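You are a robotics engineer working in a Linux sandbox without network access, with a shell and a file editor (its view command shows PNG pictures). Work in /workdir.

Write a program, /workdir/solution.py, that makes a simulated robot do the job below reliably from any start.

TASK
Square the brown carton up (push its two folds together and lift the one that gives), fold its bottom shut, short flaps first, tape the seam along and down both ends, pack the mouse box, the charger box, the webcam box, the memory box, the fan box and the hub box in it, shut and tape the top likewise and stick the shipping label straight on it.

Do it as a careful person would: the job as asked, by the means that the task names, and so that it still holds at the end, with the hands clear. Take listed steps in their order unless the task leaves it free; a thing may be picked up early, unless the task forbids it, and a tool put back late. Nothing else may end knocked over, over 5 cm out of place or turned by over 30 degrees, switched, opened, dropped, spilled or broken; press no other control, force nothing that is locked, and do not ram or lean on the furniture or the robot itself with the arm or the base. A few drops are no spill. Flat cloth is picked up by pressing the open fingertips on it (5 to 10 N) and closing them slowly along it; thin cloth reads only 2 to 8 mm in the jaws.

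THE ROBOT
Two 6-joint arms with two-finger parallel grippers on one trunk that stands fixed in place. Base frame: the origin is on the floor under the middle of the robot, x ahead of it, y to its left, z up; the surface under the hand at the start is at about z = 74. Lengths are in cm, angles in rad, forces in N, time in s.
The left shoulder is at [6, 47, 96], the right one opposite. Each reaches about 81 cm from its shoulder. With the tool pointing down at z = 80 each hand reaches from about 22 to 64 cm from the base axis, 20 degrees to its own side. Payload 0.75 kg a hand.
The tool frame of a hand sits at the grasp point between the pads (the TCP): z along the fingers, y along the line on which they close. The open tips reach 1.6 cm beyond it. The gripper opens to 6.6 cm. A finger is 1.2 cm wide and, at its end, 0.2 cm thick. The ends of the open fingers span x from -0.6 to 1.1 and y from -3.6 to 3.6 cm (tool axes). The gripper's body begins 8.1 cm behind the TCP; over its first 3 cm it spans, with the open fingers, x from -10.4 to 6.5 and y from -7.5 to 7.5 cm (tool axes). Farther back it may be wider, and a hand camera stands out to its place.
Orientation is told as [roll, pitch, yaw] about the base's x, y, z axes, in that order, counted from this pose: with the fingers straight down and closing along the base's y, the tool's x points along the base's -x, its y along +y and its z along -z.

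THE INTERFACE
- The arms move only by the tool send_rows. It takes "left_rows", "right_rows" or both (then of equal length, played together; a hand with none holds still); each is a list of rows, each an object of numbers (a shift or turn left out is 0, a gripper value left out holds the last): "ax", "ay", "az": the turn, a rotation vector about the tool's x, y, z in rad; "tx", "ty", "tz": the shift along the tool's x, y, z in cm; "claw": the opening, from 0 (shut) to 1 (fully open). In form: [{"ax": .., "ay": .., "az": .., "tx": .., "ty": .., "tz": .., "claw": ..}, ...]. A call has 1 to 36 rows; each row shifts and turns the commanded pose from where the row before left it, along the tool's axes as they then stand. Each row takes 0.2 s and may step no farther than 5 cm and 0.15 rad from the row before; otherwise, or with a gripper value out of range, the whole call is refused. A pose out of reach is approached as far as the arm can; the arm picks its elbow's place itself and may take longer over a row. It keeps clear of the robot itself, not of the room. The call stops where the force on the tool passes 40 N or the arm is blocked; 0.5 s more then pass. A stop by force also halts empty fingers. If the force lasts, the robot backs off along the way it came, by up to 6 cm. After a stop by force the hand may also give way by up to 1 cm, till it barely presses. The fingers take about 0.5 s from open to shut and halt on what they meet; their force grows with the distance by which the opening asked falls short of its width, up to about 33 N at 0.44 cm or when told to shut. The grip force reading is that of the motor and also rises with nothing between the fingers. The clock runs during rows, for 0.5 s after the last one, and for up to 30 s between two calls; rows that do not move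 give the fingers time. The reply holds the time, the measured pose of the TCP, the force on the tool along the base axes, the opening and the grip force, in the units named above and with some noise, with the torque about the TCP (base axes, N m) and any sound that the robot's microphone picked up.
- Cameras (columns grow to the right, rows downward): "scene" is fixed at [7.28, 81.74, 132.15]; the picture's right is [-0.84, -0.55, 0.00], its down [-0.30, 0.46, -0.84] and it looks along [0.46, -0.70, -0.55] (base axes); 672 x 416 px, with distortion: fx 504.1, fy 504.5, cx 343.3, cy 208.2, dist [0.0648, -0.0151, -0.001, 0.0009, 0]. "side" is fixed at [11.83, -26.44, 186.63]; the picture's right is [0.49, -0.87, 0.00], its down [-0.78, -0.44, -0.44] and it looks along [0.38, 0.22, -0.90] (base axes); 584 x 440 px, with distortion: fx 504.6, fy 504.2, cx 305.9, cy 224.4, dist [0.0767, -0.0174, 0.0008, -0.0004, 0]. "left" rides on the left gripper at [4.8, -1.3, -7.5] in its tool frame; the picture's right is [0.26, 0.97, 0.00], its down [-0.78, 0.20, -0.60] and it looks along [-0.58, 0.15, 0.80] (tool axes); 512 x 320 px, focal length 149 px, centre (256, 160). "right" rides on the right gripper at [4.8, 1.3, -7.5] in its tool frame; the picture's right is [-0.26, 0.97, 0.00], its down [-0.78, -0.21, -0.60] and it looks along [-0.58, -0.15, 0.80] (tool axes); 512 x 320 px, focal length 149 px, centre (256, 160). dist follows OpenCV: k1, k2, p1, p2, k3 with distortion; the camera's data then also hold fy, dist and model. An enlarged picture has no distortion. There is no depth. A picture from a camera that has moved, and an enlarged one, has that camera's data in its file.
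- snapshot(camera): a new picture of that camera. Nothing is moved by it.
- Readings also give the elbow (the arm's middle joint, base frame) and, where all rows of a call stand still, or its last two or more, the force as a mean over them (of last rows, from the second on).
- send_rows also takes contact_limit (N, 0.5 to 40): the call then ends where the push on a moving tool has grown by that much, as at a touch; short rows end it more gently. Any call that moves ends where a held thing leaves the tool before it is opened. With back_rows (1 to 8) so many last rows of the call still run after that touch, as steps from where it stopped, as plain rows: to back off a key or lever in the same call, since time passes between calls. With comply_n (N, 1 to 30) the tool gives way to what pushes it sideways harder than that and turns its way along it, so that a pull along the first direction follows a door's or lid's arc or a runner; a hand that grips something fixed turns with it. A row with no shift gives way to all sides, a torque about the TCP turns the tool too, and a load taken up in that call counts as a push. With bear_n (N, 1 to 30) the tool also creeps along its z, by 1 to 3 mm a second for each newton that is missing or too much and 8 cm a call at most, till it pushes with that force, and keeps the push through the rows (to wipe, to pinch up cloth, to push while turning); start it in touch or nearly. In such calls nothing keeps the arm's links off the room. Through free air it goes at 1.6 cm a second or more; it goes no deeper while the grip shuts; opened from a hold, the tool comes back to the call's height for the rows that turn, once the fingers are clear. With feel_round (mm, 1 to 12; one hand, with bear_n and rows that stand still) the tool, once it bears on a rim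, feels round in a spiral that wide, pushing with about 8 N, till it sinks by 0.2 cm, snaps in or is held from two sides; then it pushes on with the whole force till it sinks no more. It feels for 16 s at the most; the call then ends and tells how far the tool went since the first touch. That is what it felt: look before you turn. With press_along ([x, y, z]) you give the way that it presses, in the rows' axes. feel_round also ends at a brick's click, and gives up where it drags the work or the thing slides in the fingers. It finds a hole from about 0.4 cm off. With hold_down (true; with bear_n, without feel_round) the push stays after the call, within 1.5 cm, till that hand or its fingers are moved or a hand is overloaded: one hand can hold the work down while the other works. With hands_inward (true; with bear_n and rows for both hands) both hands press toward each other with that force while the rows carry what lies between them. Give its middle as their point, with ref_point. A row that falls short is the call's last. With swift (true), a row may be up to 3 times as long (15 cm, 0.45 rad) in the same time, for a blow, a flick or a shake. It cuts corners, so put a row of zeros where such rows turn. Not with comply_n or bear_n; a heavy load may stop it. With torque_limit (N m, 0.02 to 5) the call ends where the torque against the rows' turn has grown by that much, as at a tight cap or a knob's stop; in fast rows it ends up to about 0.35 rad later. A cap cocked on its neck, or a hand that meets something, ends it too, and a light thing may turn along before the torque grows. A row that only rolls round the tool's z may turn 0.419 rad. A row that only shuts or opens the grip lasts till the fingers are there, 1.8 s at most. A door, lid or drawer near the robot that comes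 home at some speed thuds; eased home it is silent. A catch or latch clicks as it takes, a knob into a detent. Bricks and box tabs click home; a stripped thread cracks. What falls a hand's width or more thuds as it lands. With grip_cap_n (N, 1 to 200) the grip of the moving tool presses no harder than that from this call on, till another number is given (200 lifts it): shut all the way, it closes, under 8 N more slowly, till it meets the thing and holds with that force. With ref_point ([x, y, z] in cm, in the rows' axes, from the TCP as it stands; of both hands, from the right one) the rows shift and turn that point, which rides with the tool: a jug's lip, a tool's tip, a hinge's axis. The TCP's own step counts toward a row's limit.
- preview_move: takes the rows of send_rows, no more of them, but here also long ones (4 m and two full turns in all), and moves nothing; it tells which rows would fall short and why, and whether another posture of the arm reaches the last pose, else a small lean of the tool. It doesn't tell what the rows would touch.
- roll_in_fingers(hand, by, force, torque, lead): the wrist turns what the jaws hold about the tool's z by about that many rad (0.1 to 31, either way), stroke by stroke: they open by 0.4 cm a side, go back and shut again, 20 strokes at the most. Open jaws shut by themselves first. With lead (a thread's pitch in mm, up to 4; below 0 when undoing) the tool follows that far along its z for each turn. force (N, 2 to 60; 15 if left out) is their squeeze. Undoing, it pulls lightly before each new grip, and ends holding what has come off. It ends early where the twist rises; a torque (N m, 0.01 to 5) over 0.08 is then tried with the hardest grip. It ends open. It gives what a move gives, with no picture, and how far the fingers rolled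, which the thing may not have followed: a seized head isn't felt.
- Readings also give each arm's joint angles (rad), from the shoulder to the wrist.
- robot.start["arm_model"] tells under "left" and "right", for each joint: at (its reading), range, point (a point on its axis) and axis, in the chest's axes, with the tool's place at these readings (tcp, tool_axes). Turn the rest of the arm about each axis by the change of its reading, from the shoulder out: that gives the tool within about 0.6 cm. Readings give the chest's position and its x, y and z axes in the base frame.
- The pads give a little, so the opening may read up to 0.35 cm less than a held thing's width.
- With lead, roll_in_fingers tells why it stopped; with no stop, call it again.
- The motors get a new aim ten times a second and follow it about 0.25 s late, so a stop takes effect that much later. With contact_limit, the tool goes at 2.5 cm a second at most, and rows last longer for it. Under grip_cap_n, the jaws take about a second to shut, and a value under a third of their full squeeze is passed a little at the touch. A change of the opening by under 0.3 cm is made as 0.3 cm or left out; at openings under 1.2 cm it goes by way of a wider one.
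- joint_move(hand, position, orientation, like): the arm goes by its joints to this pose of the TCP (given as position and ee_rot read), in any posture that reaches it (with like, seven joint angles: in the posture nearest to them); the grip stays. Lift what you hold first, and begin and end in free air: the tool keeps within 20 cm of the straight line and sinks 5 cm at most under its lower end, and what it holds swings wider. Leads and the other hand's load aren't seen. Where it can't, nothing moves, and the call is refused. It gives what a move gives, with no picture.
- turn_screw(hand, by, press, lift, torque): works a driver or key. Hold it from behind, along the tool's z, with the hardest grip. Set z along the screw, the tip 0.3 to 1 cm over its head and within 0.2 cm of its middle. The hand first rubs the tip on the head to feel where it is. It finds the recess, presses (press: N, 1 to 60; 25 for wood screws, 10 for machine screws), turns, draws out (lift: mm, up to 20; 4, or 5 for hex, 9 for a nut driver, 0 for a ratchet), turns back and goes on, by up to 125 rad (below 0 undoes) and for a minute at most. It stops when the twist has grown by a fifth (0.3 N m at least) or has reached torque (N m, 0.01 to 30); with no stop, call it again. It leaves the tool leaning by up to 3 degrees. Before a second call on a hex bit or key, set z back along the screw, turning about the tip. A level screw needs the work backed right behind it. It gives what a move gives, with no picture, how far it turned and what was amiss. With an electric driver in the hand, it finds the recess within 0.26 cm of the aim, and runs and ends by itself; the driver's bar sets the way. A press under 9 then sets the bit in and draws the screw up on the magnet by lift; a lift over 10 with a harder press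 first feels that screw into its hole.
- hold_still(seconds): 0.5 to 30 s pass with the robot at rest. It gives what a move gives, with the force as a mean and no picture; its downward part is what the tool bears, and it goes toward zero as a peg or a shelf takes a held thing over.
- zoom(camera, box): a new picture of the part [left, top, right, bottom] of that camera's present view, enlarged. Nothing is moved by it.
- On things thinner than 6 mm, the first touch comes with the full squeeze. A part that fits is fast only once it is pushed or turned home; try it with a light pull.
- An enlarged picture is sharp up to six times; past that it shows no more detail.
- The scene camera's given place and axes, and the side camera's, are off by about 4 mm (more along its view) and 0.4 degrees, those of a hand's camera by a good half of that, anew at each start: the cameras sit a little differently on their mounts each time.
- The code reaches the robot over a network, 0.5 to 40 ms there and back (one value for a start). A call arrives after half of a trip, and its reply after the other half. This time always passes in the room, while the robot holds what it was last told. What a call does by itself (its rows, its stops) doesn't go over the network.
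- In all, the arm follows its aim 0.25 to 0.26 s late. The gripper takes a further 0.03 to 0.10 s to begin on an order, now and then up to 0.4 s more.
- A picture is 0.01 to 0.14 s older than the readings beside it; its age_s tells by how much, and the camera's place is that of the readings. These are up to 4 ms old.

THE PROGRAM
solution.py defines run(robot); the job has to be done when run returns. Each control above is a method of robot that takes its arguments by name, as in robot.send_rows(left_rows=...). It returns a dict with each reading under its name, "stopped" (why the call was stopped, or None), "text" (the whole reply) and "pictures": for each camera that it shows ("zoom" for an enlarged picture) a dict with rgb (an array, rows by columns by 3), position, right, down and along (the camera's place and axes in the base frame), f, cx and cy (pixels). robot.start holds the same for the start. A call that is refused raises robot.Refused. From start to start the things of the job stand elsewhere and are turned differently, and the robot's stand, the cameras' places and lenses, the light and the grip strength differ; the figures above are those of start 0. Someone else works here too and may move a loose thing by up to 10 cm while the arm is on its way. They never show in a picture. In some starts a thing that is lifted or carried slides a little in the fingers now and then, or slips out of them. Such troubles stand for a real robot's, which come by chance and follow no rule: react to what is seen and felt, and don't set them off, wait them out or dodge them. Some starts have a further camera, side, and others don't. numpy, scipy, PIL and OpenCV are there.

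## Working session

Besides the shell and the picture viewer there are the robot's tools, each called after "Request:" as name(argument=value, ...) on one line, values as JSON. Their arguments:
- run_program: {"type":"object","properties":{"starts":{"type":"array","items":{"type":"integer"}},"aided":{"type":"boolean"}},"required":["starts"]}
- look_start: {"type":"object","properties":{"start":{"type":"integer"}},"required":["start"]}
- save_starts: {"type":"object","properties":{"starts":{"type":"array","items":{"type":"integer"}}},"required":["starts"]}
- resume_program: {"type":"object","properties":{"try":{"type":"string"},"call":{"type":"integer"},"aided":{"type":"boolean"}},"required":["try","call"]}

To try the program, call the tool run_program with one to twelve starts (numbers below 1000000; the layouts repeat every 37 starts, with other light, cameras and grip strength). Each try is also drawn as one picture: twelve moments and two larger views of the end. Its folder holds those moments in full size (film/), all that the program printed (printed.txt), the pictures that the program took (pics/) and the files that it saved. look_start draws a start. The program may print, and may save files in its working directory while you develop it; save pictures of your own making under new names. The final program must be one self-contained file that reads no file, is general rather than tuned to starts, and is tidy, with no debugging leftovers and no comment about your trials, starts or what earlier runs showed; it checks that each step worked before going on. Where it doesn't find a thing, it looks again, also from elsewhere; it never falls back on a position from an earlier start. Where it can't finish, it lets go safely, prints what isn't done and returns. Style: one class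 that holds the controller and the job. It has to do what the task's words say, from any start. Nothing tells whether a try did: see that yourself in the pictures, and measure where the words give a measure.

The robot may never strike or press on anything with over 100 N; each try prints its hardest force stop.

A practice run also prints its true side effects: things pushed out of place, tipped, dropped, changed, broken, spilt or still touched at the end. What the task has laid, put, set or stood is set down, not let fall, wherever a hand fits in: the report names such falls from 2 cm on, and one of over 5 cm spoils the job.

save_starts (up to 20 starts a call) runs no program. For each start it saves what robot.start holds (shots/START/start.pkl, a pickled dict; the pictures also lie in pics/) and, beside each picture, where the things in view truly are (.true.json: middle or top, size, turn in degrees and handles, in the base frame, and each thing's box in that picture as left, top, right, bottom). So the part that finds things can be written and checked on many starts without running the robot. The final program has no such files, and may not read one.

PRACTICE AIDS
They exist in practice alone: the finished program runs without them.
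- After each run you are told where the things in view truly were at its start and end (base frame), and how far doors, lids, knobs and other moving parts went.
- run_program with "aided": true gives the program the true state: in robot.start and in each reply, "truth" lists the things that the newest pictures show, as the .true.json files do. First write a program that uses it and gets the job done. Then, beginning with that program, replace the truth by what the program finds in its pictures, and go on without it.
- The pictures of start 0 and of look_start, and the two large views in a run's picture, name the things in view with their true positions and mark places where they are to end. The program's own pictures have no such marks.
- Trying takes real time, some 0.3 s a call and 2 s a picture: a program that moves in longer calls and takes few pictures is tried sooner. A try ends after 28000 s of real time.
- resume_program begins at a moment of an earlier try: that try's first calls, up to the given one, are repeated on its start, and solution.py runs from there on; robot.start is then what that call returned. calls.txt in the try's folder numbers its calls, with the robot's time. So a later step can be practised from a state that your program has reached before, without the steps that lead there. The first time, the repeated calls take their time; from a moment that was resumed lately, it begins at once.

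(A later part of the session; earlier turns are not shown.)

```bash
cd /workdir && cat kin.py dev.py
```

```text
import numpy as np
from scipy.spatial.transform import Rotation as Rot
def rv(R): return Rot.from_matrix(R).as_rotvec()
def ex(v): return Rot.from_rotvec(np.array(v,float)).as_matrix()
def Rx(a): c,s=np.cos(a),np.sin(a); return np.array([[1,0,0],[0,c,-s],[0,s,c]])
def Ry(a): c,s=np.cos(a),np.sin(a); return np.array([[c,0,s],[0,1,0],[-s,0,c]])
def Rz(a): c,s=np.cos(a),np.sin(a); return np.array([[c,-s,0],[s,c,0],[0,0,1]])
def unit(v): v=np.array(v,float); return v/np.linalg.norm(v)
R0=np.diag([-1.,1.,-1.])
def wrap(a): return (a+np.pi)%(2*np.pi)-np.pi
class Kin:
    """q = yaw, shoulder, elbow, forearm roll, wrist pitch, wrist roll; mirror-free signs (as the right arm)."""
    def __init__(s,side,model=None):
        s.sg=np.array([-1,1,1,-1,1,-1.]) if side=='left' else np.ones(6)
        s.S=np.array([6,47. if side=='left' else -47.,96]); s.a=np.hypot(30,5.955); s.off=np.arctan2(5.955,30); s.b=30.; s.c=19.97
        s.lo=np.array([-3.054,-1.815,.5,-3.054,-1.8326,-3.054]); s.hi=np.array([3.054,1.2217,3.1067,3.054,2.199,3.054])
    def read(s,q7): return np.delete(np.array(q7,float),2)*s.sg
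    def frames(s,q):
        A=Rz(q[0]); E=s.S+A@Ry(q[1]+s.off)@[0,0,s.a]
        F=A@Ry(q[1]+q[2]-np.pi/2); W=E+F[:,0]*s.b
        G=F@Rx(q[3]); T=G@Ry(q[4])@Rx(q[5])
        P=W+T[:,0]*s.c
        R=T@np.array([[0,0,1],[0,1,0],[-1,0,0.]])
        ax=np.array([[0,0,1.],A[:,1],A[:,1],F[:,0],G[:,1],T[:,0]]); pt=np.array([s.S,s.S,E,W,W,W])
        return P,R,ax,pt
    def fk(s,q): return s.frames(q)[:2]
    def jac(s,q):
        P,R,ax,pt=s.frames(q); return np.vstack([np.cross(ax,P-pt).T,ax.T])
    def ik(s,p,R,ref=None):
        w=p-R[:,2]*s.c-s.S; r=np.hypot(w[0],w[1]); d=np.linalg.norm(w)
        if d>s.a+s.b-.15 or d<5: return None
        q=np.zeros(6); q[0]=np.arctan2(w[1],w[0])
        t=np.arctan2(r,w[2]); al=np.arccos((s.a**2+d*d-s.b**2)/(2*s.a*d)); be=np.arccos((s.b**2+d*d-s.a**2)/(2*s.b*d))
        q[1]=t-al-s.off; q[2]=t+be-q[1]
        T=(Rz(q[0])@Ry(q[1]+q[2]-np.pi/2)).T@R@np.array([[0,0,1],[0,1,0],[-1,0,0.]]).T
        b=np.arccos(np.clip(T[0,0],-1,1)); a=np.arctan2(T[1,0],-T[2,0]); c=np.arctan2(T[0,1],T[0,2])
        o=[np.r_[q[:3],a,b,c],np.r_[q[:3],wrap(a+np.pi),-b,wrap(c+np.pi)]]
        if ref is None: return o[0]
        for k in o: k[[3,5]]=ref[[3,5]]+wrap(k[[3,5]]-ref[[3,5]])
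        return min(o,key=lambda k:np.abs(k-ref).sum())
    def ok(s,q,m=.03): return q is not None and (q>s.lo+m).all() and (q<s.hi-m).all()
class CKin(Kin):
    """calibrated: x = joint offsets, base shift, base turn, camera shift, camera turn"""
    def __init__(s,side,x): Kin.__init__(s,side); s.x=np.array(x); s.B=ex(s.x[9:12]); s.nom=Kin(side)
    def frames(s,q):
        P,R,ax,pt=s.nom.frames(q+s.x[:6]); f=lambda X:s.S+(X-s.S)@s.B.T+s.x[6:9]
        return f(P),s.B@R,ax@s.B.T,f(pt)
    def ik(s,p,R,ref=None):
        q=s.nom.ik(s.S+s.B.T@(p-s.S-s.x[6:9]),s.B.T@R,None if ref is None else ref+s.x[:6])
        return None if q is None else q-s.x[:6]
import numpy as np, cv2, time, pickle
from kin import *
np.set_printoptions(precision=2,suppress=True,linewidth=170)
LOG=open('log.txt','w',buffering=1)
def log(*a): print(*a,file=LOG)
H=('left','right'); L,Rt=H
UP=np.array([0,0,1.])
def V(*a): return np.array(a,float)
def meas(r,h): return np.array(r[h+'_position'],float), Rot.from_euler('xyz',r[h+'_ee_rot']).as_matrix()@R0
def tool(z,y):
    z=unit(z); y=unit(np.array(y,float)-np.dot(y,z)*z); return np.column_stack([np.cross(y,z),y,z])
def toolx(z,x):
    z=unit(z); x=unit(np.array(x,float)-np.dot(x,z)*z); return np.column_stack([x,np.cross(z,x),z])
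PLAY=np.radians([.12,.8,.6,.1,.25,.1])
VERB=[]
FLEX=V(0,1,1,3,3,0)/20000
NOM={h:Kin(h) for h in H}
class Dev:
    def calib(s,st): X=pickle.load(open(f'/workdir/st/X{st}.pkl','rb')); s.k={h:CKin(h,X[h]) for h in H}
    def __init__(s,robot):
        s.robot=robot; s.r=robot.start; s.k={h:Kin(h) for h in H}; s.n=0
        s.qd={};s.lead={};s.bias={};s.cmd={};s.way={h:np.zeros(6) for h in H};s.load_n={h:0 for h in H}
        for h in H: s.sync(h,True)
        s.claw={h:s.r[h+'_width']/6.6 for h in H}
    def qm(s,h): return s.k[h].read(s.r[h+'_joint angles'])
    def at(s,h): return s.k[h].fk(s.qm(h))
    def aim(s,h): return s.k[h].fk(s.qd[h])
    def sync(s,h,first=False):
        s.qd[h]=s.qm(h); s.bias[h]=np.zeros(6)
        if first: s.lead[h]=np.zeros(6)
        s.cmd[h]=NOM[h].fk(s.qd[h])
    def save(s,name): pickle.dump({k:v for k,v in s.__dict__.items() if k not in('robot','r')},open(f'/workdir/st/{name}.pkl','wb')); log('SAVED',name,'call',s.n)
    def load(s,name): s.__dict__.update(pickle.load(open(f'/workdir/st/{name}.pkl','rb')))
    def ff(s,h,q):
        P,R,ax,pt=NOM[h].frames(q); E,W=pt[2],pt[3]; G=W+8*R[:,2]; lev=lambda c,j:np.cross(c-pt[j],-UP)@ax[j]/30
        g=lev(G,1)+lev(W,1)+.7*lev(E,1); w=s.load_n[h]*30*np.array([lev(P,j) for j in range(6)])*FLEX
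        return np.radians([0,.2+.31*g,.35,2.2*lev(G,3),.9*lev(G,4),0])+w,np.radians([.22,.48+.15*g,.48,.27,.3,.22])
    def row(s,h,q):
        sag,fr=s.ff(h,q); s.way[h]=np.clip(s.way[h]+4*(q-s.qd[h])/fr,-1,1); s.bias[h]*=np.exp(-np.abs(q-s.qd[h]).max()*1.5); s.qd[h]=q
        p,R=s.cmd[h]; p1,R1=NOM[h].fk(q-sag+s.way[h]*fr+s.bias[h])
        t=R.T@(p1-p); a=rv(R.T@R1)
        f=min(1,4.95/max(np.linalg.norm(t),1e-9),.148/max(np.linalg.norm(a),1e-9)); t=t*f; a=a*f
        s.cmd[h]=(p+R@t,R@ex(a))
        return dict(zip(('tx','ty','tz','ax','ay','az'),map(float,np.r_[t,a])))
    def play(s,Q,claw=None,**kw):
        n=len(next(iter(Q.values())))
        for i in range(0,n,36):
            rows={h:[s.row(h,q) for q in Q[h][i:i+36]] for h in Q}
            for h,c in (claw or {}).items():
                if isinstance(c,tuple):
                    for w,k in zip(rows[h],np.linspace(*c,len(rows[h])+1)[1:]): w['claw']=float(k)
                    c=c[1]
                else: rows[h][0]['claw']=c
                s.claw[h]=c
            claw=None
            s.r=s.robot.send_rows(**{h+'_rows':w for h,w in rows.items()},**kw); s.n+=1
            if s.r['stopped'] or 'out of reach' in s.r['text']:
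                log('STOP',s.n,s.r['stopped'] or 'REACH')
                for h in Q: s.sync(h)
                return False
        return True
    def move(s,goals,speed=15,claw=None,fix=0,**kw):
        goals={h:(g if isinstance(g,list) else [g]) for h,g in goals.items()}
        Q={h:[] for h in goals}; last={h:s.aim(h) for h in goals}; ref={h:s.qd[h] for h in goals}
        for i in range(len(next(iter(goals.values())))):
            D={h:(goals[h][i][0]-last[h][0],rv(goals[h][i][1]@last[h][1].T)) for h in goals}
            n=max(1,int(np.ceil(max(max(np.linalg.norm(d)/(.2*speed),np.linalg.norm(a)/min(.12,.012*speed)) for d,a in D.values()))))
            for h,(d,a) in D.items():
                for j in range(1,n+1):
                    p,R=last[h][0]+d*j/n,ex(a*j/n)@last[h][1]
                    q=s.k[h].ik(p,R,ref[h])
                    if not s.k[h].ok(q): raise RuntimeError(f'unreachable {h} {p} {R[:,2]} {q}')
                    ref[h]=q; Q[h].append(q)
                last[h]=goals[h][i]
        ok=s.play(Q,claw,**kw)
        if ok and fix: s.fix(list(goals),fix)
        return ok
    def jmove(s,goals,claw=None,fix=0):
        G={}
        for h,g in goals.items():
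            G[h]=g if isinstance(g,np.ndarray) else s.k[h].ik(*g)
            if not s.k[h].ok(G[h]): raise RuntimeError(f'unreachable {h} {g} {G[h]}')
        n=2
        while True:
            Q={h:[s.qd[h]+(G[h]-s.qd[h])*i/n for i in range(n+1)] for h in G}
            P=[[s.k[h].fk(q) for q in Q[h]] for h in G]
            if all(np.linalg.norm(a[0]-b[0])<4.2 and np.linalg.norm(rv(a[1].T@b[1]))<.125 for p in P for a,b in zip(p,p[1:])): break
            n+=2
        ok=s.play({h:Q[h][1:] for h in Q},claw)
        if ok and fix: s.fix(list(goals),fix)
    def fix(s,hands,tol=.2):
        for it in range(3):
            todo=[h for h in hands if np.linalg.norm(s.at(h)[0]-s.aim(h)[0])>tol or np.linalg.norm(rv(s.at(h)[1].T@s.aim(h)[1]))>.015]
            if not todo: break
            for h in todo:
                e=s.qd[h]-s.qm(h); s.bias[h]+=e*(abs(e)>.0012); s.way[h]=np.where(abs(e)>.0012,np.sign(e),s.way[h])
                if VERB: log('fix',h,np.degrees(e),s.at(h)[0]-s.aim(h)[0])
            s.play({h:[s.qd[h]]*2 for h in todo})
    def grip(s,claw,rows=3,**kw): return s.play({h:[s.qd[h]]*rows for h in claw},claw,**kw)
    def show(s,tag=''):
        log(tag,'n',s.n,'t',s.r.get('t'),' | '.join(f"{h[0]} {s.at(h)[0]} e{s.at(h)[0]-s.aim(h)[0]} F{V(*s.r[h+'_force']).round()} w{s.r[h+'_width']}" for h in H))
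    def snap(s,cam):
        r=s.robot.snapshot(camera=cam); s.n+=1; s.truth={t['name']:t for t in r.get('truth',[])}; return r['pictures'][cam]
    def zoom(s,cam,centre,radius,name=None):
        p=s.cams[cam]; q=np.array([p['right'],p['down'],p['along']])@(centre-p['position']); u=q[:2]/q[2]*p['f']+[p['cx'],p['cy']]; r=radius*p['f']/q[2]
        Hh,W=p['shape']; b=[max(0,u[0]-r*1.3),max(0,u[1]-r),min(W,u[0]+r*1.3),min(Hh,u[1]+r)]
        r=s.robot.zoom(camera=cam,box=[int(x) for x in b]); s.n+=1; z=r['pictures']['zoom']; s.truth={t['name']:t for t in r.get('truth',[])}
        if name: cv2.imwrite(name+'.png',z['rgb'][...,::-1])
        return z
    def init_cams(s): s.cams={c:{**{k:v for k,v in p.items() if k!='rgb'},'shape':p['rgb'].shape[:2]} for c,p in s.r['pictures'].items() if c in('scene','side')}
    def angles(s,tag=''):
        T={t['name']:t for t in s.r.get('truth',[])}
        c=T.get('brown carton',{})
        log(tag,c.get('centre'),c.get('yaw'),c.get('tilt'),{''.join(w[0] if w!='back' else 'k' for w in n.split()[2:]):t['now'] for n,t in T.items() if 'now' in t})
    def brief(s,tag=''):
        T={t['name']:t for t in s.r.get('truth',[])}
        c=T.get('brown carton',{})
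        log(tag,'n',s.n,' | '.join(f"{h[0]} e{(s.at(h)[0]-s.aim(h)[0]).round(1)} F{V(*s.r[h+'_force']).round().astype(int)}" for h in H),c.get('centre'),c.get('yaw'),c.get('tilt'),' '.join(''.join(w[0] if w!='back' else 'k' for w in n.split()[2:])+'=%.0f'%t['now'] for n,t in sorted(T.items()) if 'now' in t))
ROLLER=V(14.15,-5.05,0)
def gunR(m,al):
    X=-(np.cos(al)*UP+np.sin(al)*m); Z=np.cross(UP,m); return np.column_stack([X,np.cross(Z,X),Z])
def gun_true(t,y):
    """centre and axes of the gun from its truth and its rough y axis"""
    c=V(*t['centre']); h=V(*t['handles'][0])-c; y=unit(y-np.dot(y,h)*h/(h@h)); h=unit(h); a=np.arctan2(1.7,9.4)
    X=-h*np.cos(a)-y*np.sin(a); Y=y*np.cos(a)-h*np.sin(a); return c,np.column_stack([X,Y,np.cross(X,Y)])
def lookpose(h,cam,target,up=UP):
    """tool pose that puts the hand camera at cam, looking at target"""
    s=-1 if h=='left' else 1
    A=np.column_stack([unit([-.26*s,.97,0]),unit([-.78,-.21*s,-.6]),unit([-.58,-.15*s,.8])]); U,_,Vt=np.linalg.svd(A); A=U@Vt
    z=unit(target-cam); x=unit(np.cross(z,up)); R=np.column_stack([x,np.cross(z,x),z])@A.T
    return cam-R@V(4.8,1.3*s,-7.5),R
def hzoom(d,h,centre,radius,name=None):
    p,R=d.at(h); s=-1 if h=='left' else 1
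    A=np.column_stack([unit([-.26*s,.97,0]),unit([-.78,-.21*s,-.6]),unit([-.58,-.15*s,.8])])
    q=A.T@(R.T@(centre-p)-V(4.8,1.3*s,-7.5)); u=q[:2]/q[2]*149+[256,160]; r=radius*149/q[2]
    r=d.robot.zoom(camera=h,box=[int(x) for x in (max(0,u[0]-r*1.6),max(0,u[1]-r),min(512,u[0]+r*1.6),min(320,u[1]+r))]); d.n+=1
    z=r['pictures']['zoom']; d.truth={t['name']:t for t in r.get('truth',[])}
    if name: cv2.imwrite(name+'.png',z['rgb'][...,::-1])
    return z
DRY=[]
def carton_true(truth):
    """front wall centre, long axis, tube axis (signs as the truth gives them)"""
    T={t['name'][13:]:t for t in truth if 'carton' in t['name']}
    w=[V(*t['axis']) for n,t in T.items() if n.endswith('wall')]; u=[V(*t['axis']) for n,t in sorted(T.items()) if n.endswith('flap') and n[0] in 'fb']
    return V(*T['']['centre']) if '' in T else V(0,0,0),u[0] if u else V(0,0,0),w[0] if w else V(0,0,0)
```

```bash
cd /workdir && cat job.py
```

```text
from grasp import *
S={L:-1,Rt:1}; OTHER={L:Rt,Rt:L}
class Job(Dev):
    def frame(s,x,y,yaw,z=None):
        s.c=V(x,y,z or s.c[2]); s.u=V(np.cos(np.radians(yaw)),np.sin(np.radians(yaw)),0); s.v=np.cross(UP,s.u)
    def P(s,u,v,w=0): return s.c+s.u*u+s.v*v+UP*w
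    def pic(s,tag,cam='side',r=20): s.zoom(cam,s.c,r,tag); s.brief(tag)
    def resync(s,h):
        p,R=s.cmd[h]; s.r=s.robot.joint_move(hand=h,position=p.tolist(),orientation=Rot.from_matrix(R@R0).as_euler('xyz').tolist()); s.n+=1; log('resync',s.r['stopped'],np.degrees(s.qd[h]-s.qm(h)))
    def short(s,h,a,r=5,out=0,up=0,side=6.25):
        o=S[h]*s.u; a=np.radians(a); z=unit(-UP-o*(.45 if a<2.2 else .2)+s.v*.35); R=toolx(z,-s.v)
        tip=s.c+o*(10.9+out)+r*(UP*np.cos(a)-o*np.sin(a))+.45*(o*np.cos(a)+UP*np.sin(a))+up*UP+side*s.v
        return tip-1.5*z,R
    def pinch(s,h,back=0,up=0):
        o=S[h]*s.u; z=-UP*np.cos(.6)-o*np.sin(.6); return s.c+7.85*s.v+o*4+(6.7+up)*UP-back*z,toolx(z,-s.u)
    def fold_short(s,h,amax=152):
        s.jmove({h:s.short(h,0,out=3,up=8)},claw={h:0})
        s.move({h:s.short(h,0,6.8,out=1.5)},fix=.2)
        s.move({h:[s.short(h,a,r) for a,r in((0,6.8),(25,6.8))]},3); s.brief('25')
        s.move({h:[s.short(h,a,r,side=5.5) for a,r in((50,6.3),(70,5.5),(90,5),(115,5),(135,5),(amax,5))]},8); s.grip({h:0},20); s.pic('in'+h)
        s.move({h:[s.short(h,a,r,side=5.5) for a,r in((120,5),(90,5),(40,5),(15,12))]},10); s.pic('out'+h)
    def long(s,h,a,r=6,out=0,up=0,on=0):
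        o=-S[h]*s.v; a=np.radians(a); z=unit(-o+.3*s.u-.55*UP); R=toolx(z,-UP)
        n=o*np.cos(a)+UP*np.sin(a)
        tip=s.c+.4*UP+o*(7.85+out-on)+r*(UP*np.cos(a)-o*np.sin(a))+.2*n+up*UP+s.u*s.mid
        return tip-1.6*z+n*abs(n@R[:,0])*.55+n*abs(n@R[:,1])*.2,R
    def gun_pose(s,p,G):
        """tool pose for the roller at p and the gun's axes G"""
        R=G@s.Rgt; return p+G@(s.Pg-ROLLER),R
    def take_gun(s,c,yaw):
        G=Rz(np.radians(yaw)); s.Pg=V(-4.8,-1.7,0); s.Rgt=R0; r=c+G@ROLLER; s.gun0=(r,G)
        s.jmove({Rt:s.gun_pose(r+12*UP,G)},claw={Rt:.7}); s.move({Rt:s.gun_pose(r,G)},fix=.2); s.grip({Rt:0},5)
        tip=V(.65,0,-2.9); s.load_n[Rt]=4.4
        W=[(r+G@(tip-Rz(b)@Ry(a)@tip-V(a*4,0,0)),G@Rz(b)@Ry(a)) for a,b in ((.25,0),(.5,-.25),(.75,-.65),(1,-1.),(1.3,-1.25))]; W.append((W[-1][0]+5*UP,W[-1][1])); s.gunway=W
        s.move({Rt:[s.gun_pose(*w) for w in W]},8)
    def roll(s,u,w,al): return s.gun_pose(s.P(u,0,w),Rz(getattr(s,'skew',0)*max(0,al-35)/35)@gunR(-s.u,np.radians(al)))
    def gun_state(s,tag,cam='scene',r=16):
        p,R=s.at(Rt); G=R@s.Rgt.T; ro=p-G@(s.Pg-ROLLER); s.zoom(cam,ro+3*UP,r,tag); t=s.truth.get('red tape gun'); A=np.array([s.u,s.v,UP])
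        if t and not DRY: cg,Gw=gun_true(t,G[:,1]); log('   gun read',A@(ro-s.c),'true',A@(cg+Gw@ROLLER-s.c),'rot',np.degrees(rv(G.T@Gw)).round(),'Tq',V(*s.r['right_torque']),'w',s.r['right_width'])
        s.brief(tag)
    def locate(s,z=None):
        s.zoom('side',s.c,20)
        if not DRY:
            T=s.truth; t=T['brown carton inside']; s.frame(t['centre'][0] if 'centre' in t else t['top'][0],t['centre'][1] if 'centre' in t else t['top'][1],t['yaw'],z); log('frame',s.c,t['yaw'])
    def post(s,h,tip,lean=1.):
        """shut fingers leaning out to their own side, flat face down"""
        z=-UP*np.cos(lean)+S[h]*s.v*np.sin(lean); return tip-1.6*z,toolx(z,-s.u)
    def close_long(s):
        s.mid=-2
        def lf(h,a,r,out=0,up=0): a=np.radians(a); return s.post(h,s.P(s.mid,-S[h]*(7.85+out-r*np.sin(a)+.3*np.cos(a)),.4+r*np.cos(a)+.35*np.sin(a)+up))
        s.jmove({h:lf(h,0,5,4,8) for h in H},claw={L:0})
        s.move({h:lf(h,0,5,1.5) for h in H},fix=.2)
        A=(0,15,30,45,60,75,90)
        s.move({L:[lf(L,a,5+a/90,up=-a/120) for a in A],Rt:[lf(Rt,a,5-a/200,up=-a/50) for a in A]},6); s.brief('l1')
        s.move({L:[lf(L,90,7.5,up=-.3),lf(L,90,9.2,up=-.3)]},3); s.brief('l2')
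        s.move({L:lf(L,90,9.2,up=-2.3),Rt:lf(Rt,90,4.5,up=1)},3)
        s.move({Rt:lf(Rt,90,4.5,up=8,out=12)}); s.pic('l4')
    def regauge(s):
        if DRY: return
        p,R=s.at(Rt); s.zoom('scene',p-8*UP,20); cg,Gw=gun_true(s.truth['red tape gun'],(R@s.Rgt.T)[:,1]); s.Rgt=Gw.T@R; s.Pg=Gw.T@(p-cg); log('gauge',s.Pg,np.degrees(rv(s.Rgt@R0)))
    def put_gun(s):
        s.move({Rt:[s.gun_pose(*w) for w in s.gunway[::-1]]+[s.gun_pose(*s.gun0)]},8); s.load_n[Rt]=0
        s.grip({Rt:.7},4); s.move({Rt:s.gun_pose(s.gun0[0]+12*UP,s.gun0[1])})
    def clamp(s,h,c,th,out=0,yaw=0):
        """open fingertips square on a long wall at c, the hand rolled by th"""
        v=Rz(yaw)@s.v; o=-S[h]*v; return c+o*(8.3+out+1.6),ex(v*(th+.15))@toolx(-o,-UP)
    def carry(s,c0,c1,th0,th1,top,tag='a'):
        both=lambda *W:{h:[s.clamp(h,*w) for w in W] for h in H}
        s.move(both((c0,th0,3),(c0,th0,1)),fix=.2,claw={h:.8 for h in H})
        s.move(both((c0,th0,-.6)),3); s.brief('on')
        a,b=V(*c0[:2],top),V(*c1[:2],top)
        s.move(both((a,th0,-.6),(b,th1,-.6)),8); s.pic(tag,'scene')
        s.move(both((c1,th1,-.6)),5); s.brief('down')
        s.move(both((c1,th1,3)),4); s.pic(tag+'2','scene')
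    def turn_over(s,x,y):
        q=np.pi/2; c=s.P(2,0); c[2]=87.8
        s.jmove({h:s.clamp(h,c+10*UP,q,5) for h in H},claw={h:.8 for h in H})
        c1=V(x+2,(y+s.c[1])/2,87.2); s.carry(c,c1,q,0,95)
        c=c1+3.9*s.u; s.move({h:[s.clamp(h,c,0,3),s.clamp(h,c,q,3)] for h in H})
        s.c=V(x,y,83.9); c1=s.P(-2,0,-1.4); s.carry(c,c1,q,0,92,'b')
        s.move({h:s.clamp(h,c1+16*UP,0,8) for h in H})
    def spread(s,h,a,r=6,up=0):
        a=np.radians(a); return s.post(h,s.P(0,-S[h]*(7.85+r*np.sin(a)-.35*np.cos(a)),.4+r*np.cos(a)+.35*np.sin(a)+up),.3+.12*a)
    def open_long(s):
        s.jmove({h:s.spread(h,-15,6,7) for h in H},claw={h:0 for h in H})
        s.move({h:s.spread(h,-15) for h in H},fix=.2)
        s.move({h:[s.spread(h,a) for a in range(0,136,15)] for h in H},6); s.grip({L:0},20); s.pic('c','scene')
        s.move({h:[s.spread(h,a) for a in (110,85,60)]+[s.spread(h,45,6,8)] for h in H},8); s.pic('d','scene')
    def tuck(s,h,a,r=6.2,up=0):
        """shut fingers on the outer face of a short top flap: far one for the left hand"""
        o=-S[h]*s.u; a=np.radians(a); z=-UP*np.cos(.45)+S[h]*s.v*np.sin(.45); R=toolx(z,S[h]*s.v)
        tip=s.c+o*10.9+r*(UP*np.cos(a)-o*np.sin(a))+.5*(o*np.cos(a)+UP*np.sin(a))+up*UP+S[h]*s.v*.5
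        return tip-1.6*z,R
    def top_short(s,amax,n=20):
        s.jmove({h:s.tuck(h,-15,6,7) for h in H},claw={h:0 for h in H})
        s.move({h:s.tuck(h,-15) for h in H},fix=.2)
        s.move({h:[s.tuck(h,a) for a in np.linspace(0,amax,8)] for h in H},6); s.grip({L:0},n); s.pic('e','scene')
        s.move({h:[s.tuck(h,a) for a in (85,60)]+[s.tuck(h,45,6,8)] for h in H},8); s.pic('f','scene')
    def edge(s,h,a,out=0,up=0):
        """the finger's face against the free edge of a spread long flap"""
        lean=np.interp(a,(-80,-30,10,50),(.62,.4,.4,.9)); a=np.radians(a); b=lean-.26
        return s.post(h,s.P(-2,-S[h]*(7.85+out-8.1*np.sin(a)+.3-2.3*np.sin(b)),.4+8.1*np.cos(a)-2.3*np.cos(b)+up),lean)
    def top_long(s):
        def lf(h,a,r,out=0,up=0): a=np.radians(a); return s.post(h,s.P(-2,-S[h]*(7.85+out-r*np.sin(a)+.3*np.cos(a)),.4+r*np.cos(a)+.35*np.sin(a)+up))
        s.move({h:(s.aim(h)[0]-S[h]*12*s.v,s.aim(h)[1]) for h in H})
        s.jmove({h:s.edge(h,-80,3,10) for h in H})
        s.move({h:[s.edge(h,-80,2.5)] for h in H},10)
        s.move({h:[s.edge(h,a) for a in (-80,-65,-50,-30)] for h in H},5); s.pic('g','scene')
        s.move({h:[s.edge(h,a) for a in (-15,0)] for h in H},5); s.pic('h','scene')
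        for A in ((10,20),(30,45),(60,75,90)):
            ok=s.move({h:[lf(h,a,5.5,up=-a/100) for a in A] for h in H},4); s.pic('i%d'%A[0],'scene')
            if not ok: break
    def see(s):
        if DRY:
            if not hasattr(s,'B'): s.B={t['name'][:-4]:box_true(t) for t in s.robot.start['truth'] if t['name'][:-4] in SIZE}
            return
        s.snap('scene'); s.B={**getattr(s,'B',{}),**{n[:-4]:box_true(t) for n,t in s.truth.items() if n[:-4] in SIZE}}
    def pick(s,n,tilts,lift,shift=None,h=L):
        s.see(); b=s.B[n]; _,p,R,gap,j,info=grasps(s.k[h],b,[o for m,o in s.B.items() if m!=n],tilts,lift,shift)[0]
        s.jmove({h:(p+7*UP,R)},claw={h:gap/6.6}); s.move({h:(p,R)},10,fix=.2); s.grip({h:0},5); log(n,np.round(info,2),s.r[h+'_width'])
        p1,R1=s.at(h); return b,p,R
    def shift(s,n,x,y):
        b,p,R=s.pick(n,TILTS,.5); A=Rz(np.arctan2(y-47,x-6)-np.arctan2(p[1]-47,p[0]-6)); q=V(x,y,b.c[2])+A@(p-b.c)
        s.move({L:[(p+5.5*UP,R),(q+5.5*UP,A@R),(q,A@R)]},12); s.grip({L:1}); s.move({L:(q+8*UP,A@R)}); s.B[n]=Box((x,y,b.c[2]),b.yaw+np.arctan2(A[1,0],A[0,0]),b.size)
    def pack(s,n,u,v,w):
        e=abs(u)-2.6; b,p,R=s.pick(n,[(0,0,0)],1.1,-e); R1=toolx(-UP,np.sign(u)*s.u)
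        q=s.P(np.sign(u)*2.6,v); q[2]=74.8+w+p[2]-74
        s.move({L:(V(*p[:2],93),R)}); s.jmove({L:(V(*q[:2],93),R1)}); s.move({L:(q+5*UP,R1)},12,fix=.15); s.move({L:(q,R1)},5); s.brief('set')
        s.grip({L:min(1,(b.size[1]+.7)/6.6)}); s.move({L:(V(*q[:2],93),R1)},12); s.see(); log(n,np.array([s.u,s.v,UP])@(s.B[n].c-s.c)+[0,0,9.1-b.size[2]/2],np.degrees(s.B[n].yaw))
        del s.B[n]
```

```bash
cd /workdir && cat grasp.py cal.py cal2.py cal3.py mkx.py; cat dry.py m.py lg tr.py
```

```text
from dev import *
import itertools
SIZE={'mouse':(9.6,5.6,3.8),'webcam':(7,5,4.6),'fan':(5.6,5.4,2.4),'charger':(9,4.8,3.4),'hub':(7.4,3.6,2.4),'memory':(8,4.2,2)}
def lattice(lo,hi,step=1.6):
    return np.array(list(itertools.product(*[np.linspace(a,b,int(np.ceil((b-a)/step))+1) for a,b in zip(lo,hi)])))
BODY=np.vstack([lattice((-3.5,-7.5,-11),(2.5,7.5,-7.5),3.1),lattice((-11,-2.2,-14.5),(-5.5,2.2,-9.7),3),lattice((4,-2.5,-8.7),(6.3,2.5,-6.6),2.5),lattice((-3,-3,-22),(3,3,-13),6)])
def hand_points(gap):
    F=[(sx*(.6+.29*b),sy*(gap/2+k*(.25+.27*b)),1.6-b) for b in (0,1.2,2.5,4,5.5,7.1) for sx in (-1,0,1) for sy in (-1,1) for k in (0,1)]
    return np.vstack([F,BODY])
class Box:
    def __init__(s,c,yaw,size): s.c=V(*c); s.yaw=yaw; s.size=V(*size); s.R=Rz(yaw)
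    def dist(s,P):
        d=np.abs((P-s.c)@s.R)-s.size/2; return np.linalg.norm(np.maximum(d,0),axis=-1)+np.minimum(d.max(-1),0)
def grasps(k,b,others,tilts,lift,shift=None):
    """grasps of box b, best first: (cost, tcp, axes, opening, joints)"""
    out=[]
    for q in range(4):
        l,w=b.size[q%2],b.size[1-q%2]
        if w>5.8: continue
        A=Rz(b.yaw+q*np.pi/2)
        for t,r,m in tilts:
            need=w/np.cos(m)+1.3*abs(np.tan(m))+1.6*abs(np.tan(r))
            if need>6.15 and (m or r): continue
            R=A@Rz(m)@Rx(r)@Ry(t)@R0; gap=min(6.6,need+1.8)
            low=abs(R[2,0])*.6+abs(R[2,1])*gap/2
            for e in ([shift] if shift is not None else {0,-np.sign(t)*(l/2-1.6)}):
                tip=b.c-A[:,0]*e; tip[2]=b.c[2]-b.size[2]/2+max(lift,low+.35,b.size[2]-2.2); p=tip-1.6*R[:,2]
                if tip[2]+abs(R[2,1])*w/2>b.c[2]+b.size[2]/2-.6: continue
                j=k.ik(p,R)
                if not (k.ok(j,.08) and k.ok(k.ik(p+7*UP,R),.08)) or j[4]<.25: continue
                P=p+hand_points(gap)@R.T
                if P[len(P)-len(BODY):,2].min()<75: continue
                clear=min([o.dist(P).min() for o in others]+[1.])
                out.append((abs(t)+3*abs(r)+2*abs(m)+.02*abs(e)+.03*abs(j[5])+2*(1-clear)+5*(clear<0),p,R,gap,j,(t,r,m,e,clear)))
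    return sorted(out,key=lambda g:g[0])
TILTS=list(itertools.product(np.radians([0,-12,12,-24,24,-35,35,-45,45,-52,52]),np.radians([0,-8,8,-15,15]),np.radians([0,-12,12,-24,24])))
def box_true(t):
    a,b,h=t['size']; return Box(t['centre'],np.radians(t['yaw']+(90 if b>a else 0)),(max(a,b),min(a,b),h))
if __name__=='__main__':
    from tr import truth
    for i in range(37):
        T=truth(str(i)); B={n:box_true(T[n+' box']) for n in SIZE if n+' box' in T}; s=f'{i} '
        for n,b in B.items():
            G=[(g[0]+.3*(h==Rt),h,g[5]) for h in H for g in grasps(Kin(h),b,[o for m,o in B.items() if m!=n],TILTS,.5)[:1]]
            if not G: s+=f' {n} NONE{b.c}'; continue
            c,h,(t,r,m,e,cl)=min(G)
            if c>.7 or cl<.5 or h==Rt: s+=f' {n} {h[0]} t{np.degrees(t):.0f} r{np.degrees(r):.0f} m{np.degrees(m):.0f} e{e:.1f} cl{cl:.1f};'
        print(s)
import pickle,sys,time,cv2
from kin import *
from ortho import proj
np.set_printoptions(precision=2,suppress=True,linewidth=170)
UP=np.array([0,0,1.]); KIN={h:Kin(h) for h in('left','right')}
def axes(p):
    U,_,Vt=np.linalg.svd(np.column_stack([p['right'],p['down'],p['along']])); return U@Vt
class View:
    def __init__(s,cam,q,p):
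        s.cam,s.q,s.p=cam,q,p; s.c0=np.array(p['position'],float); s.A0=axes(p); s.c,s.A=s.c0,s.A0
        s.gray=cv2.cvtColor(p['rgb'],cv2.COLOR_RGB2GRAY)
        if q is not None:
            P,R=KIN[cam].fk(q); s.m=R.T@(s.c0-P); s.M=R.T@s.A0
    def place(s,x):
        if s.q is None: s.c=s.c0+x[:3]; s.A=ex(x[3:6])@s.A0; return
        k=KIN[s.cam]; P,R=k.fk(s.q+x[:6]); B=ex(x[9:12]); P=k.S+B@(P-k.S)+x[6:9]; R=B@R
        s.c=P+R@(s.m+x[12:15]); s.A=R@ex(x[15:18])@s.M
    def pix(s,X):
        q=(X-s.c)@s.A; return q[...,:2]/np.maximum(q[...,2:],1e-3)*s.p['f']+[s.p['cx'],s.p['cy']]
def feats(v,o,a,b,size,sc):
    g=np.stack(np.meshgrid(np.arange(size[0]*sc)/sc,np.arange(size[1]*sc)/sc),-1); X=o+g[...,:1]*a+g[...,1:]*b
    u=v.pix(X).astype('f4'); im=cv2.remap(v.gray,u[...,0],u[...,1],cv2.INTER_CUBIC)
    m=np.full(v.gray.shape,255,'u1')
    mask=cv2.erode(cv2.remap(m,u[...,0],u[...,1],cv2.INTER_NEAREST),np.ones((9,9),'u1'))
    sift=cv2.SIFT_create(1500,contrastThreshold=.02,enable_precise_upscale=True); kp=list({k.pt:k for k in sift.detect(im,mask)}.values())
    for k in kp: k.angle=0
    kp,de=sift.compute(im,kp)
    if not kp: return np.zeros((0,3)),np.zeros((0,2)),np.zeros((0,128),'f4'),np.zeros(0),im
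    pt=np.array([k.pt for k in kp])/sc; X=o+pt[:,:1]*a+pt[:,1:]*b; q=(X-v.c)@v.A
    de=np.sqrt(de/de.sum(1,keepdims=True))
    return X,q[:,:2]/q[:,2:],de,np.array([k.size for k in kp]),im
def match(F,G,rad):
    if len(F[0])<5 or len(G[0])<5: return np.zeros((0,2),int)
    D=2-2*F[2]@G[2].T; D[(np.linalg.norm(F[0][:,None]-G[0],axis=2)>rad)|(np.abs(np.log(F[3][:,None]/G[3]))>.5)]=9
    j=D.argmin(1); i=np.arange(len(j)); two=np.partition(D,1,axis=1)[:,:2]
    ok=(D.argmin(0)[j]==i)&(two[:,0]<.6*np.minimum(two[:,1],.5))
    return np.c_[i,j][ok]
if __name__=='__main__':
    o,t=pickle.load(open(sys.argv[1],'rb')); Vs=[View(*a) for a in o[2:]]
    lean=.3; up=np.array([np.sin(lean),0,np.cos(lean)])
    for name,pl in(('t',(np.array([75,50,75.]),np.array([0,-1.,0]),np.array([-1.,0,0]),(110,55),6)),('p',(np.array([69,30,74.])+up*50,np.array([0,-1.,0]),-up,(70,52),8))):
        t0=time.time(); F=[feats(v,*pl) for v in Vs]; print([len(f[0]) for f in F],time.time()-t0)
        print(np.array([[len(match(a,b,10)) if a is not b else 0 for a in F] for b in F]))
        ims=[cv2.resize(f[4],None,fx=.7,fy=.7,interpolation=cv2.INTER_AREA) for f in F]; ims+=[ims[0]*0]*(16-len(ims))
        cv2.imwrite(f'v/{name}.png',np.vstack([np.hstack(ims[i:i+4]) for i in range(0,16,4)]))
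from cal import *
import itertools
SIG={'arm':np.r_[np.radians([1,1,1,4,3,4]),[.5,.5,.2],np.radians([.4,.4,.4]),[.2]*3,np.radians([.23]*3)],'fix':np.r_[[.4]*3,np.radians([.4]*3)]}
TRUE={4:([-.6,0,.13,3.95,1.34],[.47,-.35,0],[.32,-.1,-.6]),11:([.62,.04,-.32,-4.14,1.79],[.41,.41,-.11],[-.29,0,.62])}
def fkx(h,q,x):
    k=KIN[h]; P,R=k.fk(q+x[:6]); B=ex(x[9:12]); return k.S+B@(P-k.S)+x[6:9],B@R
def gather(Vs,planes,rad):
    M=[]
    for pl in planes:
        F=[feats(v,*pl) for v in Vs]
        for i,j in itertools.combinations(range(len(Vs)),2):
            m=match(F[i],F[j],rad)
            if len(m)<6: continue
            a,b=F[i][0][m[:,0]],F[j][0][m[:,1]]
            M.append(np.c_[np.full(len(m),i),np.full(len(m),j),F[i][1][m[:,0]],F[j][1][m[:,1]],np.full(len(m),pl is planes[0]),np.maximum(F[i][3][m[:,0]],F[j][3][m[:,1]])])
    return np.vstack(M)
def solve(Vs,M,z,scales):
    cams=sorted({v.cam for v in Vs}); sig=[SIG['arm' if c in KIN else 'fix'] for c in cams]; ed=np.cumsum([0]+[len(s) for s in sig]); sig=np.concatenate(sig)
    if z is None: z=np.zeros(len(sig))
    I,J=M[:,0].astype(int),M[:,1].astype(int); a=np.c_[M[:,2:4],I*0+1]; b=np.c_[M[:,4:6],I*0+1]; a/=np.linalg.norm(a,axis=1)[:,None]; b/=np.linalg.norm(b,axis=1)[:,None]
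    def rays(z):
        x=z*sig
        for v in Vs: k=cams.index(v.cam); v.place(x[ed[k]:ed[k+1]])
        C=np.array([v.c for v in Vs]); A=np.array([v.A for v in Vs])
        return C[I],np.einsum('nij,nj->ni',A[I],a),C[J],np.einsum('nij,nj->ni',A[J],b)
    def res(z):
        c,d,e,f=rays(z); B=e-c; n1,n2=np.cross(B,d),np.cross(B,f)
        return (n1*f).sum(1)/np.sqrt((n1*n1).sum(1)+(n2*n2).sum(1))
    for s in scales:
        r=res(z); Jc=np.column_stack([(res(z+1e-4*e)-r)/1e-4 for e in np.eye(len(z))])
        dz=z*0
        for it in range(5):
            w=1/(1+((r+Jc@dz)/s)**2)**2/s**2/4
            dz=-np.linalg.solve(Jc.T@(Jc*w[:,None])+np.eye(len(z)),Jc.T@(w*r)+z)
        z=z+dz
    r=res(z); c,d,e,f=rays(z); n=np.cross(d,f); t=(np.cross(e-c,f)*n).sum(1)/(n*n).sum(1)
    return z,{c:(z*sig)[ed[k]:ed[k+1]] for k,c in enumerate(cams)},r,c+d*t[:,None]
def report(X,st):
    for c,x in X.items():
        print(c,np.degrees(x[:6]) if c in KIN else np.r_[x[:3],np.degrees(x[3:])],x[6:9],np.degrees(x[9:12]),x[12:15],np.degrees(x[15:]))
    if st in TRUE:
        dq,t,r=TRUE[st]; xt=np.r_[np.radians(dq),0,t,np.radians(r)]; rng=np.random.default_rng(0); E=[]
        while len(E)<200:
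            p=rng.uniform([30,-10,75],[55,40,105]); z=unit(rng.normal(size=3)*[1,1,.5]-UP); y=unit(np.cross(z,rng.normal(size=3))); q=KIN['left'].ik(p,np.c_[np.cross(y,z),y,z])
            if KIN['left'].ok(q): E.append(fkx('left',q,X['left'])[0]-fkx('left',q,xt)[0])
        print('tcp err mean',np.mean(E,0),'sd',np.std(E,0))
if __name__=='__main__':
    o,t=pickle.load(open(sys.argv[1],'rb')); Vs=[View(*a) for a in o[2:]]; st=int(sys.argv[1].split('start')[1].split('/')[0])
    lean=.55; up=np.array([np.sin(lean),0,np.cos(lean)]); t0=time.time()
    planes=[(np.array([69,30,74.])+up*40,np.array([0,-1.,0]),-up,(70,42),8),(np.array([75,50,75.]),np.array([0,-1.,0]),np.array([-1.,0,0]),(110,55),6)]
    M=gather(Vs,planes,10); z,X,r,P=solve(Vs,M,None,[.08,.04,.02,.01,.005,.003]); print(len(M),(abs(r)<.004).mean(),np.median(abs(r)),time.time()-t0); report(X,st)
    g=(abs(r)<.003)&(M[:,6]>0)&(P[:,2]>78)&(P[:,0]>65)&(P[:,0]<100); Q=P[g]
    for it in range(6):
        c=Q.mean(0); n=np.linalg.svd(Q-c,full_matrices=False)[2][2]; d=abs((P[g]-c)@n); Q=P[g][d<max(.3,np.percentile(d,80-it*2))]
    n*=np.sign(n[2]); up=unit(UP-n*n[2]); a=np.cross(up,n); print('placard',c,n,'lean',np.arcsin(n[2]),'foot',c-up*(c[2]-74)/up[2],np.median(d))
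    planes[0]=(c-a*25+up*20,a,-up,(50,40),10)
    M=gather(Vs,planes,2.5); z,X,r,P=solve(Vs,M,z,[.005,.003,.002,.002]); print(len(M),(abs(r)<.004).mean(),np.median(abs(r)),time.time()-t0); report(X,st)
    g=(abs(r)<.002)&(M[:,6]==0); print(np.histogram(P[g,2],np.arange(73,80,.25))[0])
from cal2 import *
from scipy.sparse import coo_matrix
from scipy.sparse.csgraph import connected_components
def tracks(Vs,planes,rad,tol):
    """observations (view, ray x, ray y, size, plane) and their point numbers"""
    O=[];E=[];n=0
    for k,pl in enumerate(planes):
        F=[feats(v,*pl) for v in Vs]; o=n+np.cumsum([0]+[len(f[0]) for f in F]); n=o[-1]
        O+=[np.c_[np.full(len(f[0]),i),f[1],f[3],np.full(len(f[0]),k)] for i,f in enumerate(F)]
        for i,j in itertools.combinations(range(len(Vs)),2):
            m=match(F[i],F[j],rad); d,f=[np.c_[F[a][1][b],np.ones(len(b))]@Vs[a].A.T for a,b in((i,m[:,0]),(j,m[:,1]))]
            d/=np.linalg.norm(d,axis=1)[:,None]; f/=np.linalg.norm(f,axis=1)[:,None]
            B=Vs[j].c-Vs[i].c; n1,n2=np.cross(B,d),np.cross(B,f); r=(n1*f).sum(1)/np.sqrt((n1*n1).sum(1)+(n2*n2).sum(1))
            E.append((m+[o[i],o[j]])[abs(r)<tol])
    O=np.vstack(O); E=np.vstack(E); lab=connected_components(coo_matrix((np.ones(len(E)),E.T),(n,n)),directed=False)[1]
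    g=np.bincount(lab)[lab]>=3; return O[g],np.unique(lab[g],return_inverse=True)[1]
def ba(Vs,O,K,X,nt=.05,nr=.001,extra=None,its=8):
    cams=sorted(X); sig=[SIG['arm' if c in KIN else 'fix'] for c in cams]; ed=np.cumsum([0]+[len(s) for s in sig]); nv=len(Vs)
    sig=np.concatenate(sig+[[nt]*3+[nr]*3]*nv); z=np.r_[np.concatenate([X[c] for c in cams]),np.zeros(6*nv)]/sig; I=O[:,0].astype(int); N=K.max()+1
    def poses(z):
        x=z*sig
        for i,v in enumerate(Vs): k=cams.index(v.cam); v.place(x[ed[k]:ed[k+1]]); e=x[ed[-1]+6*i:][:6]; v.c=v.c+e[:3]; v.A=ex(e[3:])@v.A
        return np.array([v.c for v in Vs]),np.array([v.A for v in Vs])
    ray=np.c_[O[:,1:3],I*0+1]; ray/=np.linalg.norm(ray,axis=1)[:,None]; w=np.ones(len(O)); s0=.0006+.0001*O[:,3]
    def acc(a): out=np.zeros((N,)+a.shape[1:]); np.add.at(out,K,a); return out
    for it in range(its):
        G=[poses(z+1e-3*e) for e in np.eye(len(z))] if it%4==0 else None; C,A=poses(z)
        if G: G=np.array([np.c_[c-C,Rot.from_matrix(a@A.transpose(0,2,1)).as_rotvec()].ravel()/1e-3 for c,a in G]).T; T=G
        d=np.einsum('nij,nj->ni',A[I],ray); Pj=np.eye(3)-d[:,:,None]*d[:,None]
        for k in range(3):
            W=Pj*w[:,None,None]; Hp=acc(W)+1e-9*np.eye(3); P=np.linalg.solve(Hp,acc(W@C[I][...,None]))[...,0]
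            D=P[K]-C[I]; dist=np.linalg.norm(D,axis=1); r=(Pj@D[...,None])[...,0]; e=np.linalg.norm(r,axis=1)/dist
            w=1/(s0*dist)**2/(1+(e/s0/2)**2)**2
        W=Pj*w[:,None,None]; Hi=np.linalg.inv(acc(W)+1e-3*np.eye(3))
        Jc=np.concatenate([np.broadcast_to(-np.eye(3),(len(O),3,3)),np.cross(np.eye(3)[None],D[:,None])],2)   # d(point in ray frame)/d(pose)
        WJ=W@Jc; Hcp=np.zeros((N,nv,3,6)); np.add.at(Hcp,(K,I),WJ); Hcp=Hcp.transpose(0,2,1,3).reshape(N,3,-1)
        Hc=-Hcp.reshape(3*N,-1).T@(Hi@Hcp).reshape(3*N,-1); g=np.zeros((nv,6)); np.add.at(g,I,(r[:,None]@WJ)[:,0]); g=g.ravel()-((Hi@acc(W@r[...,None]))*Hcp).sum((0,1))
        B=np.zeros((nv,6,6)); np.add.at(B,I,Jc.transpose(0,2,1)@WJ)
        for i in range(nv): Hc[6*i:6*i+6,6*i:6*i+6]+=B[i]
        if extra:
            a,b=extra(P,-Hi@Hcp,Hi); Hc+=a.T@a; g+=a.T@b
        Hz=T.T@Hc@T+np.eye(len(z)); z=z-np.linalg.solve(Hz,T.T@g+z)
    poses(z); x=z*sig; print('obs',len(O),'pts',N,'med',np.median(e),'nuis',np.abs(x[ed[-1]:].reshape(-1,6)).mean(0)*[1,1,1,57,57,57],'sd',np.degrees(np.sqrt(np.diag(np.linalg.inv(Hz)))*sig)[:6])
    return {c:x[ed[k]:ed[k+1]] for k,c in enumerate(cams)},P,np.sqrt(Hi[:,2,2])
def heights(P,sd,t):
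    for a in t:
        if a['name'].endswith('box') or 'label' in a['name']:
            q=(P-a['centre'])@Rz(np.radians(a['yaw'])); g=(abs(q[:,0])<a['size'][0]/2)&(abs(q[:,1])<a['size'][1]/2)&(abs(q[:,2]-a['size'][2]/2)<1.5)&(sd<.3)
            if g.any(): print('  ',a['name'],g.sum(),'%.2f'%np.median(q[g,2]-a['size'][2]/2),end='')
    print()
if __name__=='__main__':
    o,t=pickle.load(open(sys.argv[1],'rb')); Vs=[View(*a) for a in o[2:]]; st=int(sys.argv[1].split('start')[1].split('/')[0])
    lean=.5236; up=np.array([np.sin(lean),0,np.cos(lean)]); t0=time.time()
    planes=[(np.array([70,35,74.])+up*36,np.array([0,-1.,0]),-up,(70,38),9),(np.array([75,60,76.]),np.array([0,-1.,0]),np.array([-1.,0,0]),(120,55),7)]
    M=gather(Vs,planes,10); z,X,r,P=solve(Vs,M,None,[.08,.04,.02,.01,.005,.003]); report(X,st)
    O,K=tracks(Vs,planes,5,.005)
    for nt,nr in((.001,.00001),(.03,.0005),(.1,.002)):
        Y,P,sd=ba(Vs,O,K,X,nt,nr); report(Y,st); heights(P,sd,t)
    print(time.time()-t0)
from cal3 import *
for st,sh in((4,[.14,-.4,-.03]),(11,[.12,.15,-.55])):
    o,t=pickle.load(open(f'runs/032_start{st}/cal.pkl','rb')); Vs=[View(*a) for a in o[2:]]
    lean=.5236; up=np.array([np.sin(lean),0,np.cos(lean)])
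    planes=[(np.array([70,35,74.])+up*36,np.array([0,-1.,0]),-up,(70,38),9),(np.array([75,60,76.]),np.array([0,-1.,0]),np.array([-1.,0,0]),(120,55),7)]
    M=gather(Vs,planes,10); z,X,r,P=solve(Vs,M,None,[.08,.04,.02,.01,.005,.003]); O,K=tracks(Vs,planes,5,.005); X,P,sd=ba(Vs,O,K,X,.03,.0005)
    for h in KIN: X[h][6:9]+=sh
    report(X,st); pickle.dump(X,open(f'st/X{st}.pkl','wb'))
"""dry run of solution.py on an ideal robot: python3 dry.py START [state]"""
import sys,os,pickle,runpy,numpy as np
sys.path.insert(0,'/workdir'); os.makedirs('/tmp/dry',exist_ok=True); os.chdir('/tmp/dry')
import dev
from dev import *
from tr import truth
n=sys.argv[1]; dev.DRY.append(1)
class Fake:
    dry=True
    class Refused(Exception): pass
    def __init__(s):
        s.start=pickle.load(open(f'/workdir/shots/{n}/start.pkl','rb')); os.chdir('/workdir'); s.start['truth']=list(truth(n).values()); os.chdir('/tmp/dry')
    def rep(s):
        r=dict(s.start); d=s.d
        for h in H: r[h+'_joint angles']=np.insert(d.qd[h]*d.k[h].sg,2,0)
        r['pictures']=dict(r['pictures'],zoom=r['pictures']['scene']); return r
    def __getattr__(s,k): return lambda **kw: s.rep()
f=Fake(); init=Dev.__init__; row=Dev.row; stat={h:[] for h in H}
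def i2(s,r): f.d=s; init(s,r)
def r2(s,h,q):
    if np.abs(q-s.qd[h]).max()>.45: print('JUMP',s.n,h,q-s.qd[h])
    stat[h].append(q); return row(s,h,q)
Dev.__init__=i2; Dev.row=r2; Dev.save=lambda s,n:None
runpy.run_path('/workdir/solution.py')['run'](f)
for h in H:
    if stat[h]: print(h,'min',np.min(stat[h],0),'max',np.max(stat[h],0))
import sys,glob,cv2,numpy as np,os
run=sorted(glob.glob('/workdir/runs/*'),key=os.path.getmtime)[-1]
a=sys.argv[1:]
if a and os.path.isdir('/workdir/runs/'+a[0]): run='/workdir/runs/'+a.pop(0)
cols=int(a[0]); w=int(a[1]); fs=[]
for pat in a[2:]: fs+=sorted(glob.glob(run+'/'+pat))
ims=[]
for f in fs:
    im=cv2.imread(f); im=cv2.resize(im,(w,int(w*im.shape[0]/im.shape[1])),interpolation=cv2.INTER_AREA if im.shape[1]>w else cv2.INTER_CUBIC); cv2.putText(im,os.path.basename(f)[:-4],(3,14),0,.5,(0,0,255),1); ims.append(im)
h=max(i.shape[0] for i in ims); ims=[np.pad(i,((0,h-i.shape[0]),(0,0),(0,0))) for i in ims]
while len(ims)%cols: ims.append(np.zeros_like(ims[0]))
cv2.imwrite('/workdir/v/m.png',np.vstack([np.hstack(ims[i:i+cols]) for i in range(0,len(ims),cols)])); print(run,len(fs))
#!/bin/bash
cat $(ls -dt /workdir/runs/*/ | head -1)log.txt
import json,glob,pickle
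def truth(i):
    T={}
    for f in glob.glob(f'shots/{i}/pics/*.true.json'):
        for t in json.load(open(f))['things']: T[t['name']]=t
    return T
if __name__=='__main__':
    names=set()
    for i in range(37):
        T=truth(i); names|=set(T)
        s=pickle.load(open(f'shots/{i}/start.pkl','rb'))
        c=T['brown carton'];l=T.get('shipping label',{})
        print(i,'side' in s['pictures'],c['centre'],c['size'],c['yaw'],'| lab',l.get('centre'),l.get('yaw'),l.get('size'),T['brown carton back wall']['now'] if 'brown carton back wall' in T else None)
    print(names)
```

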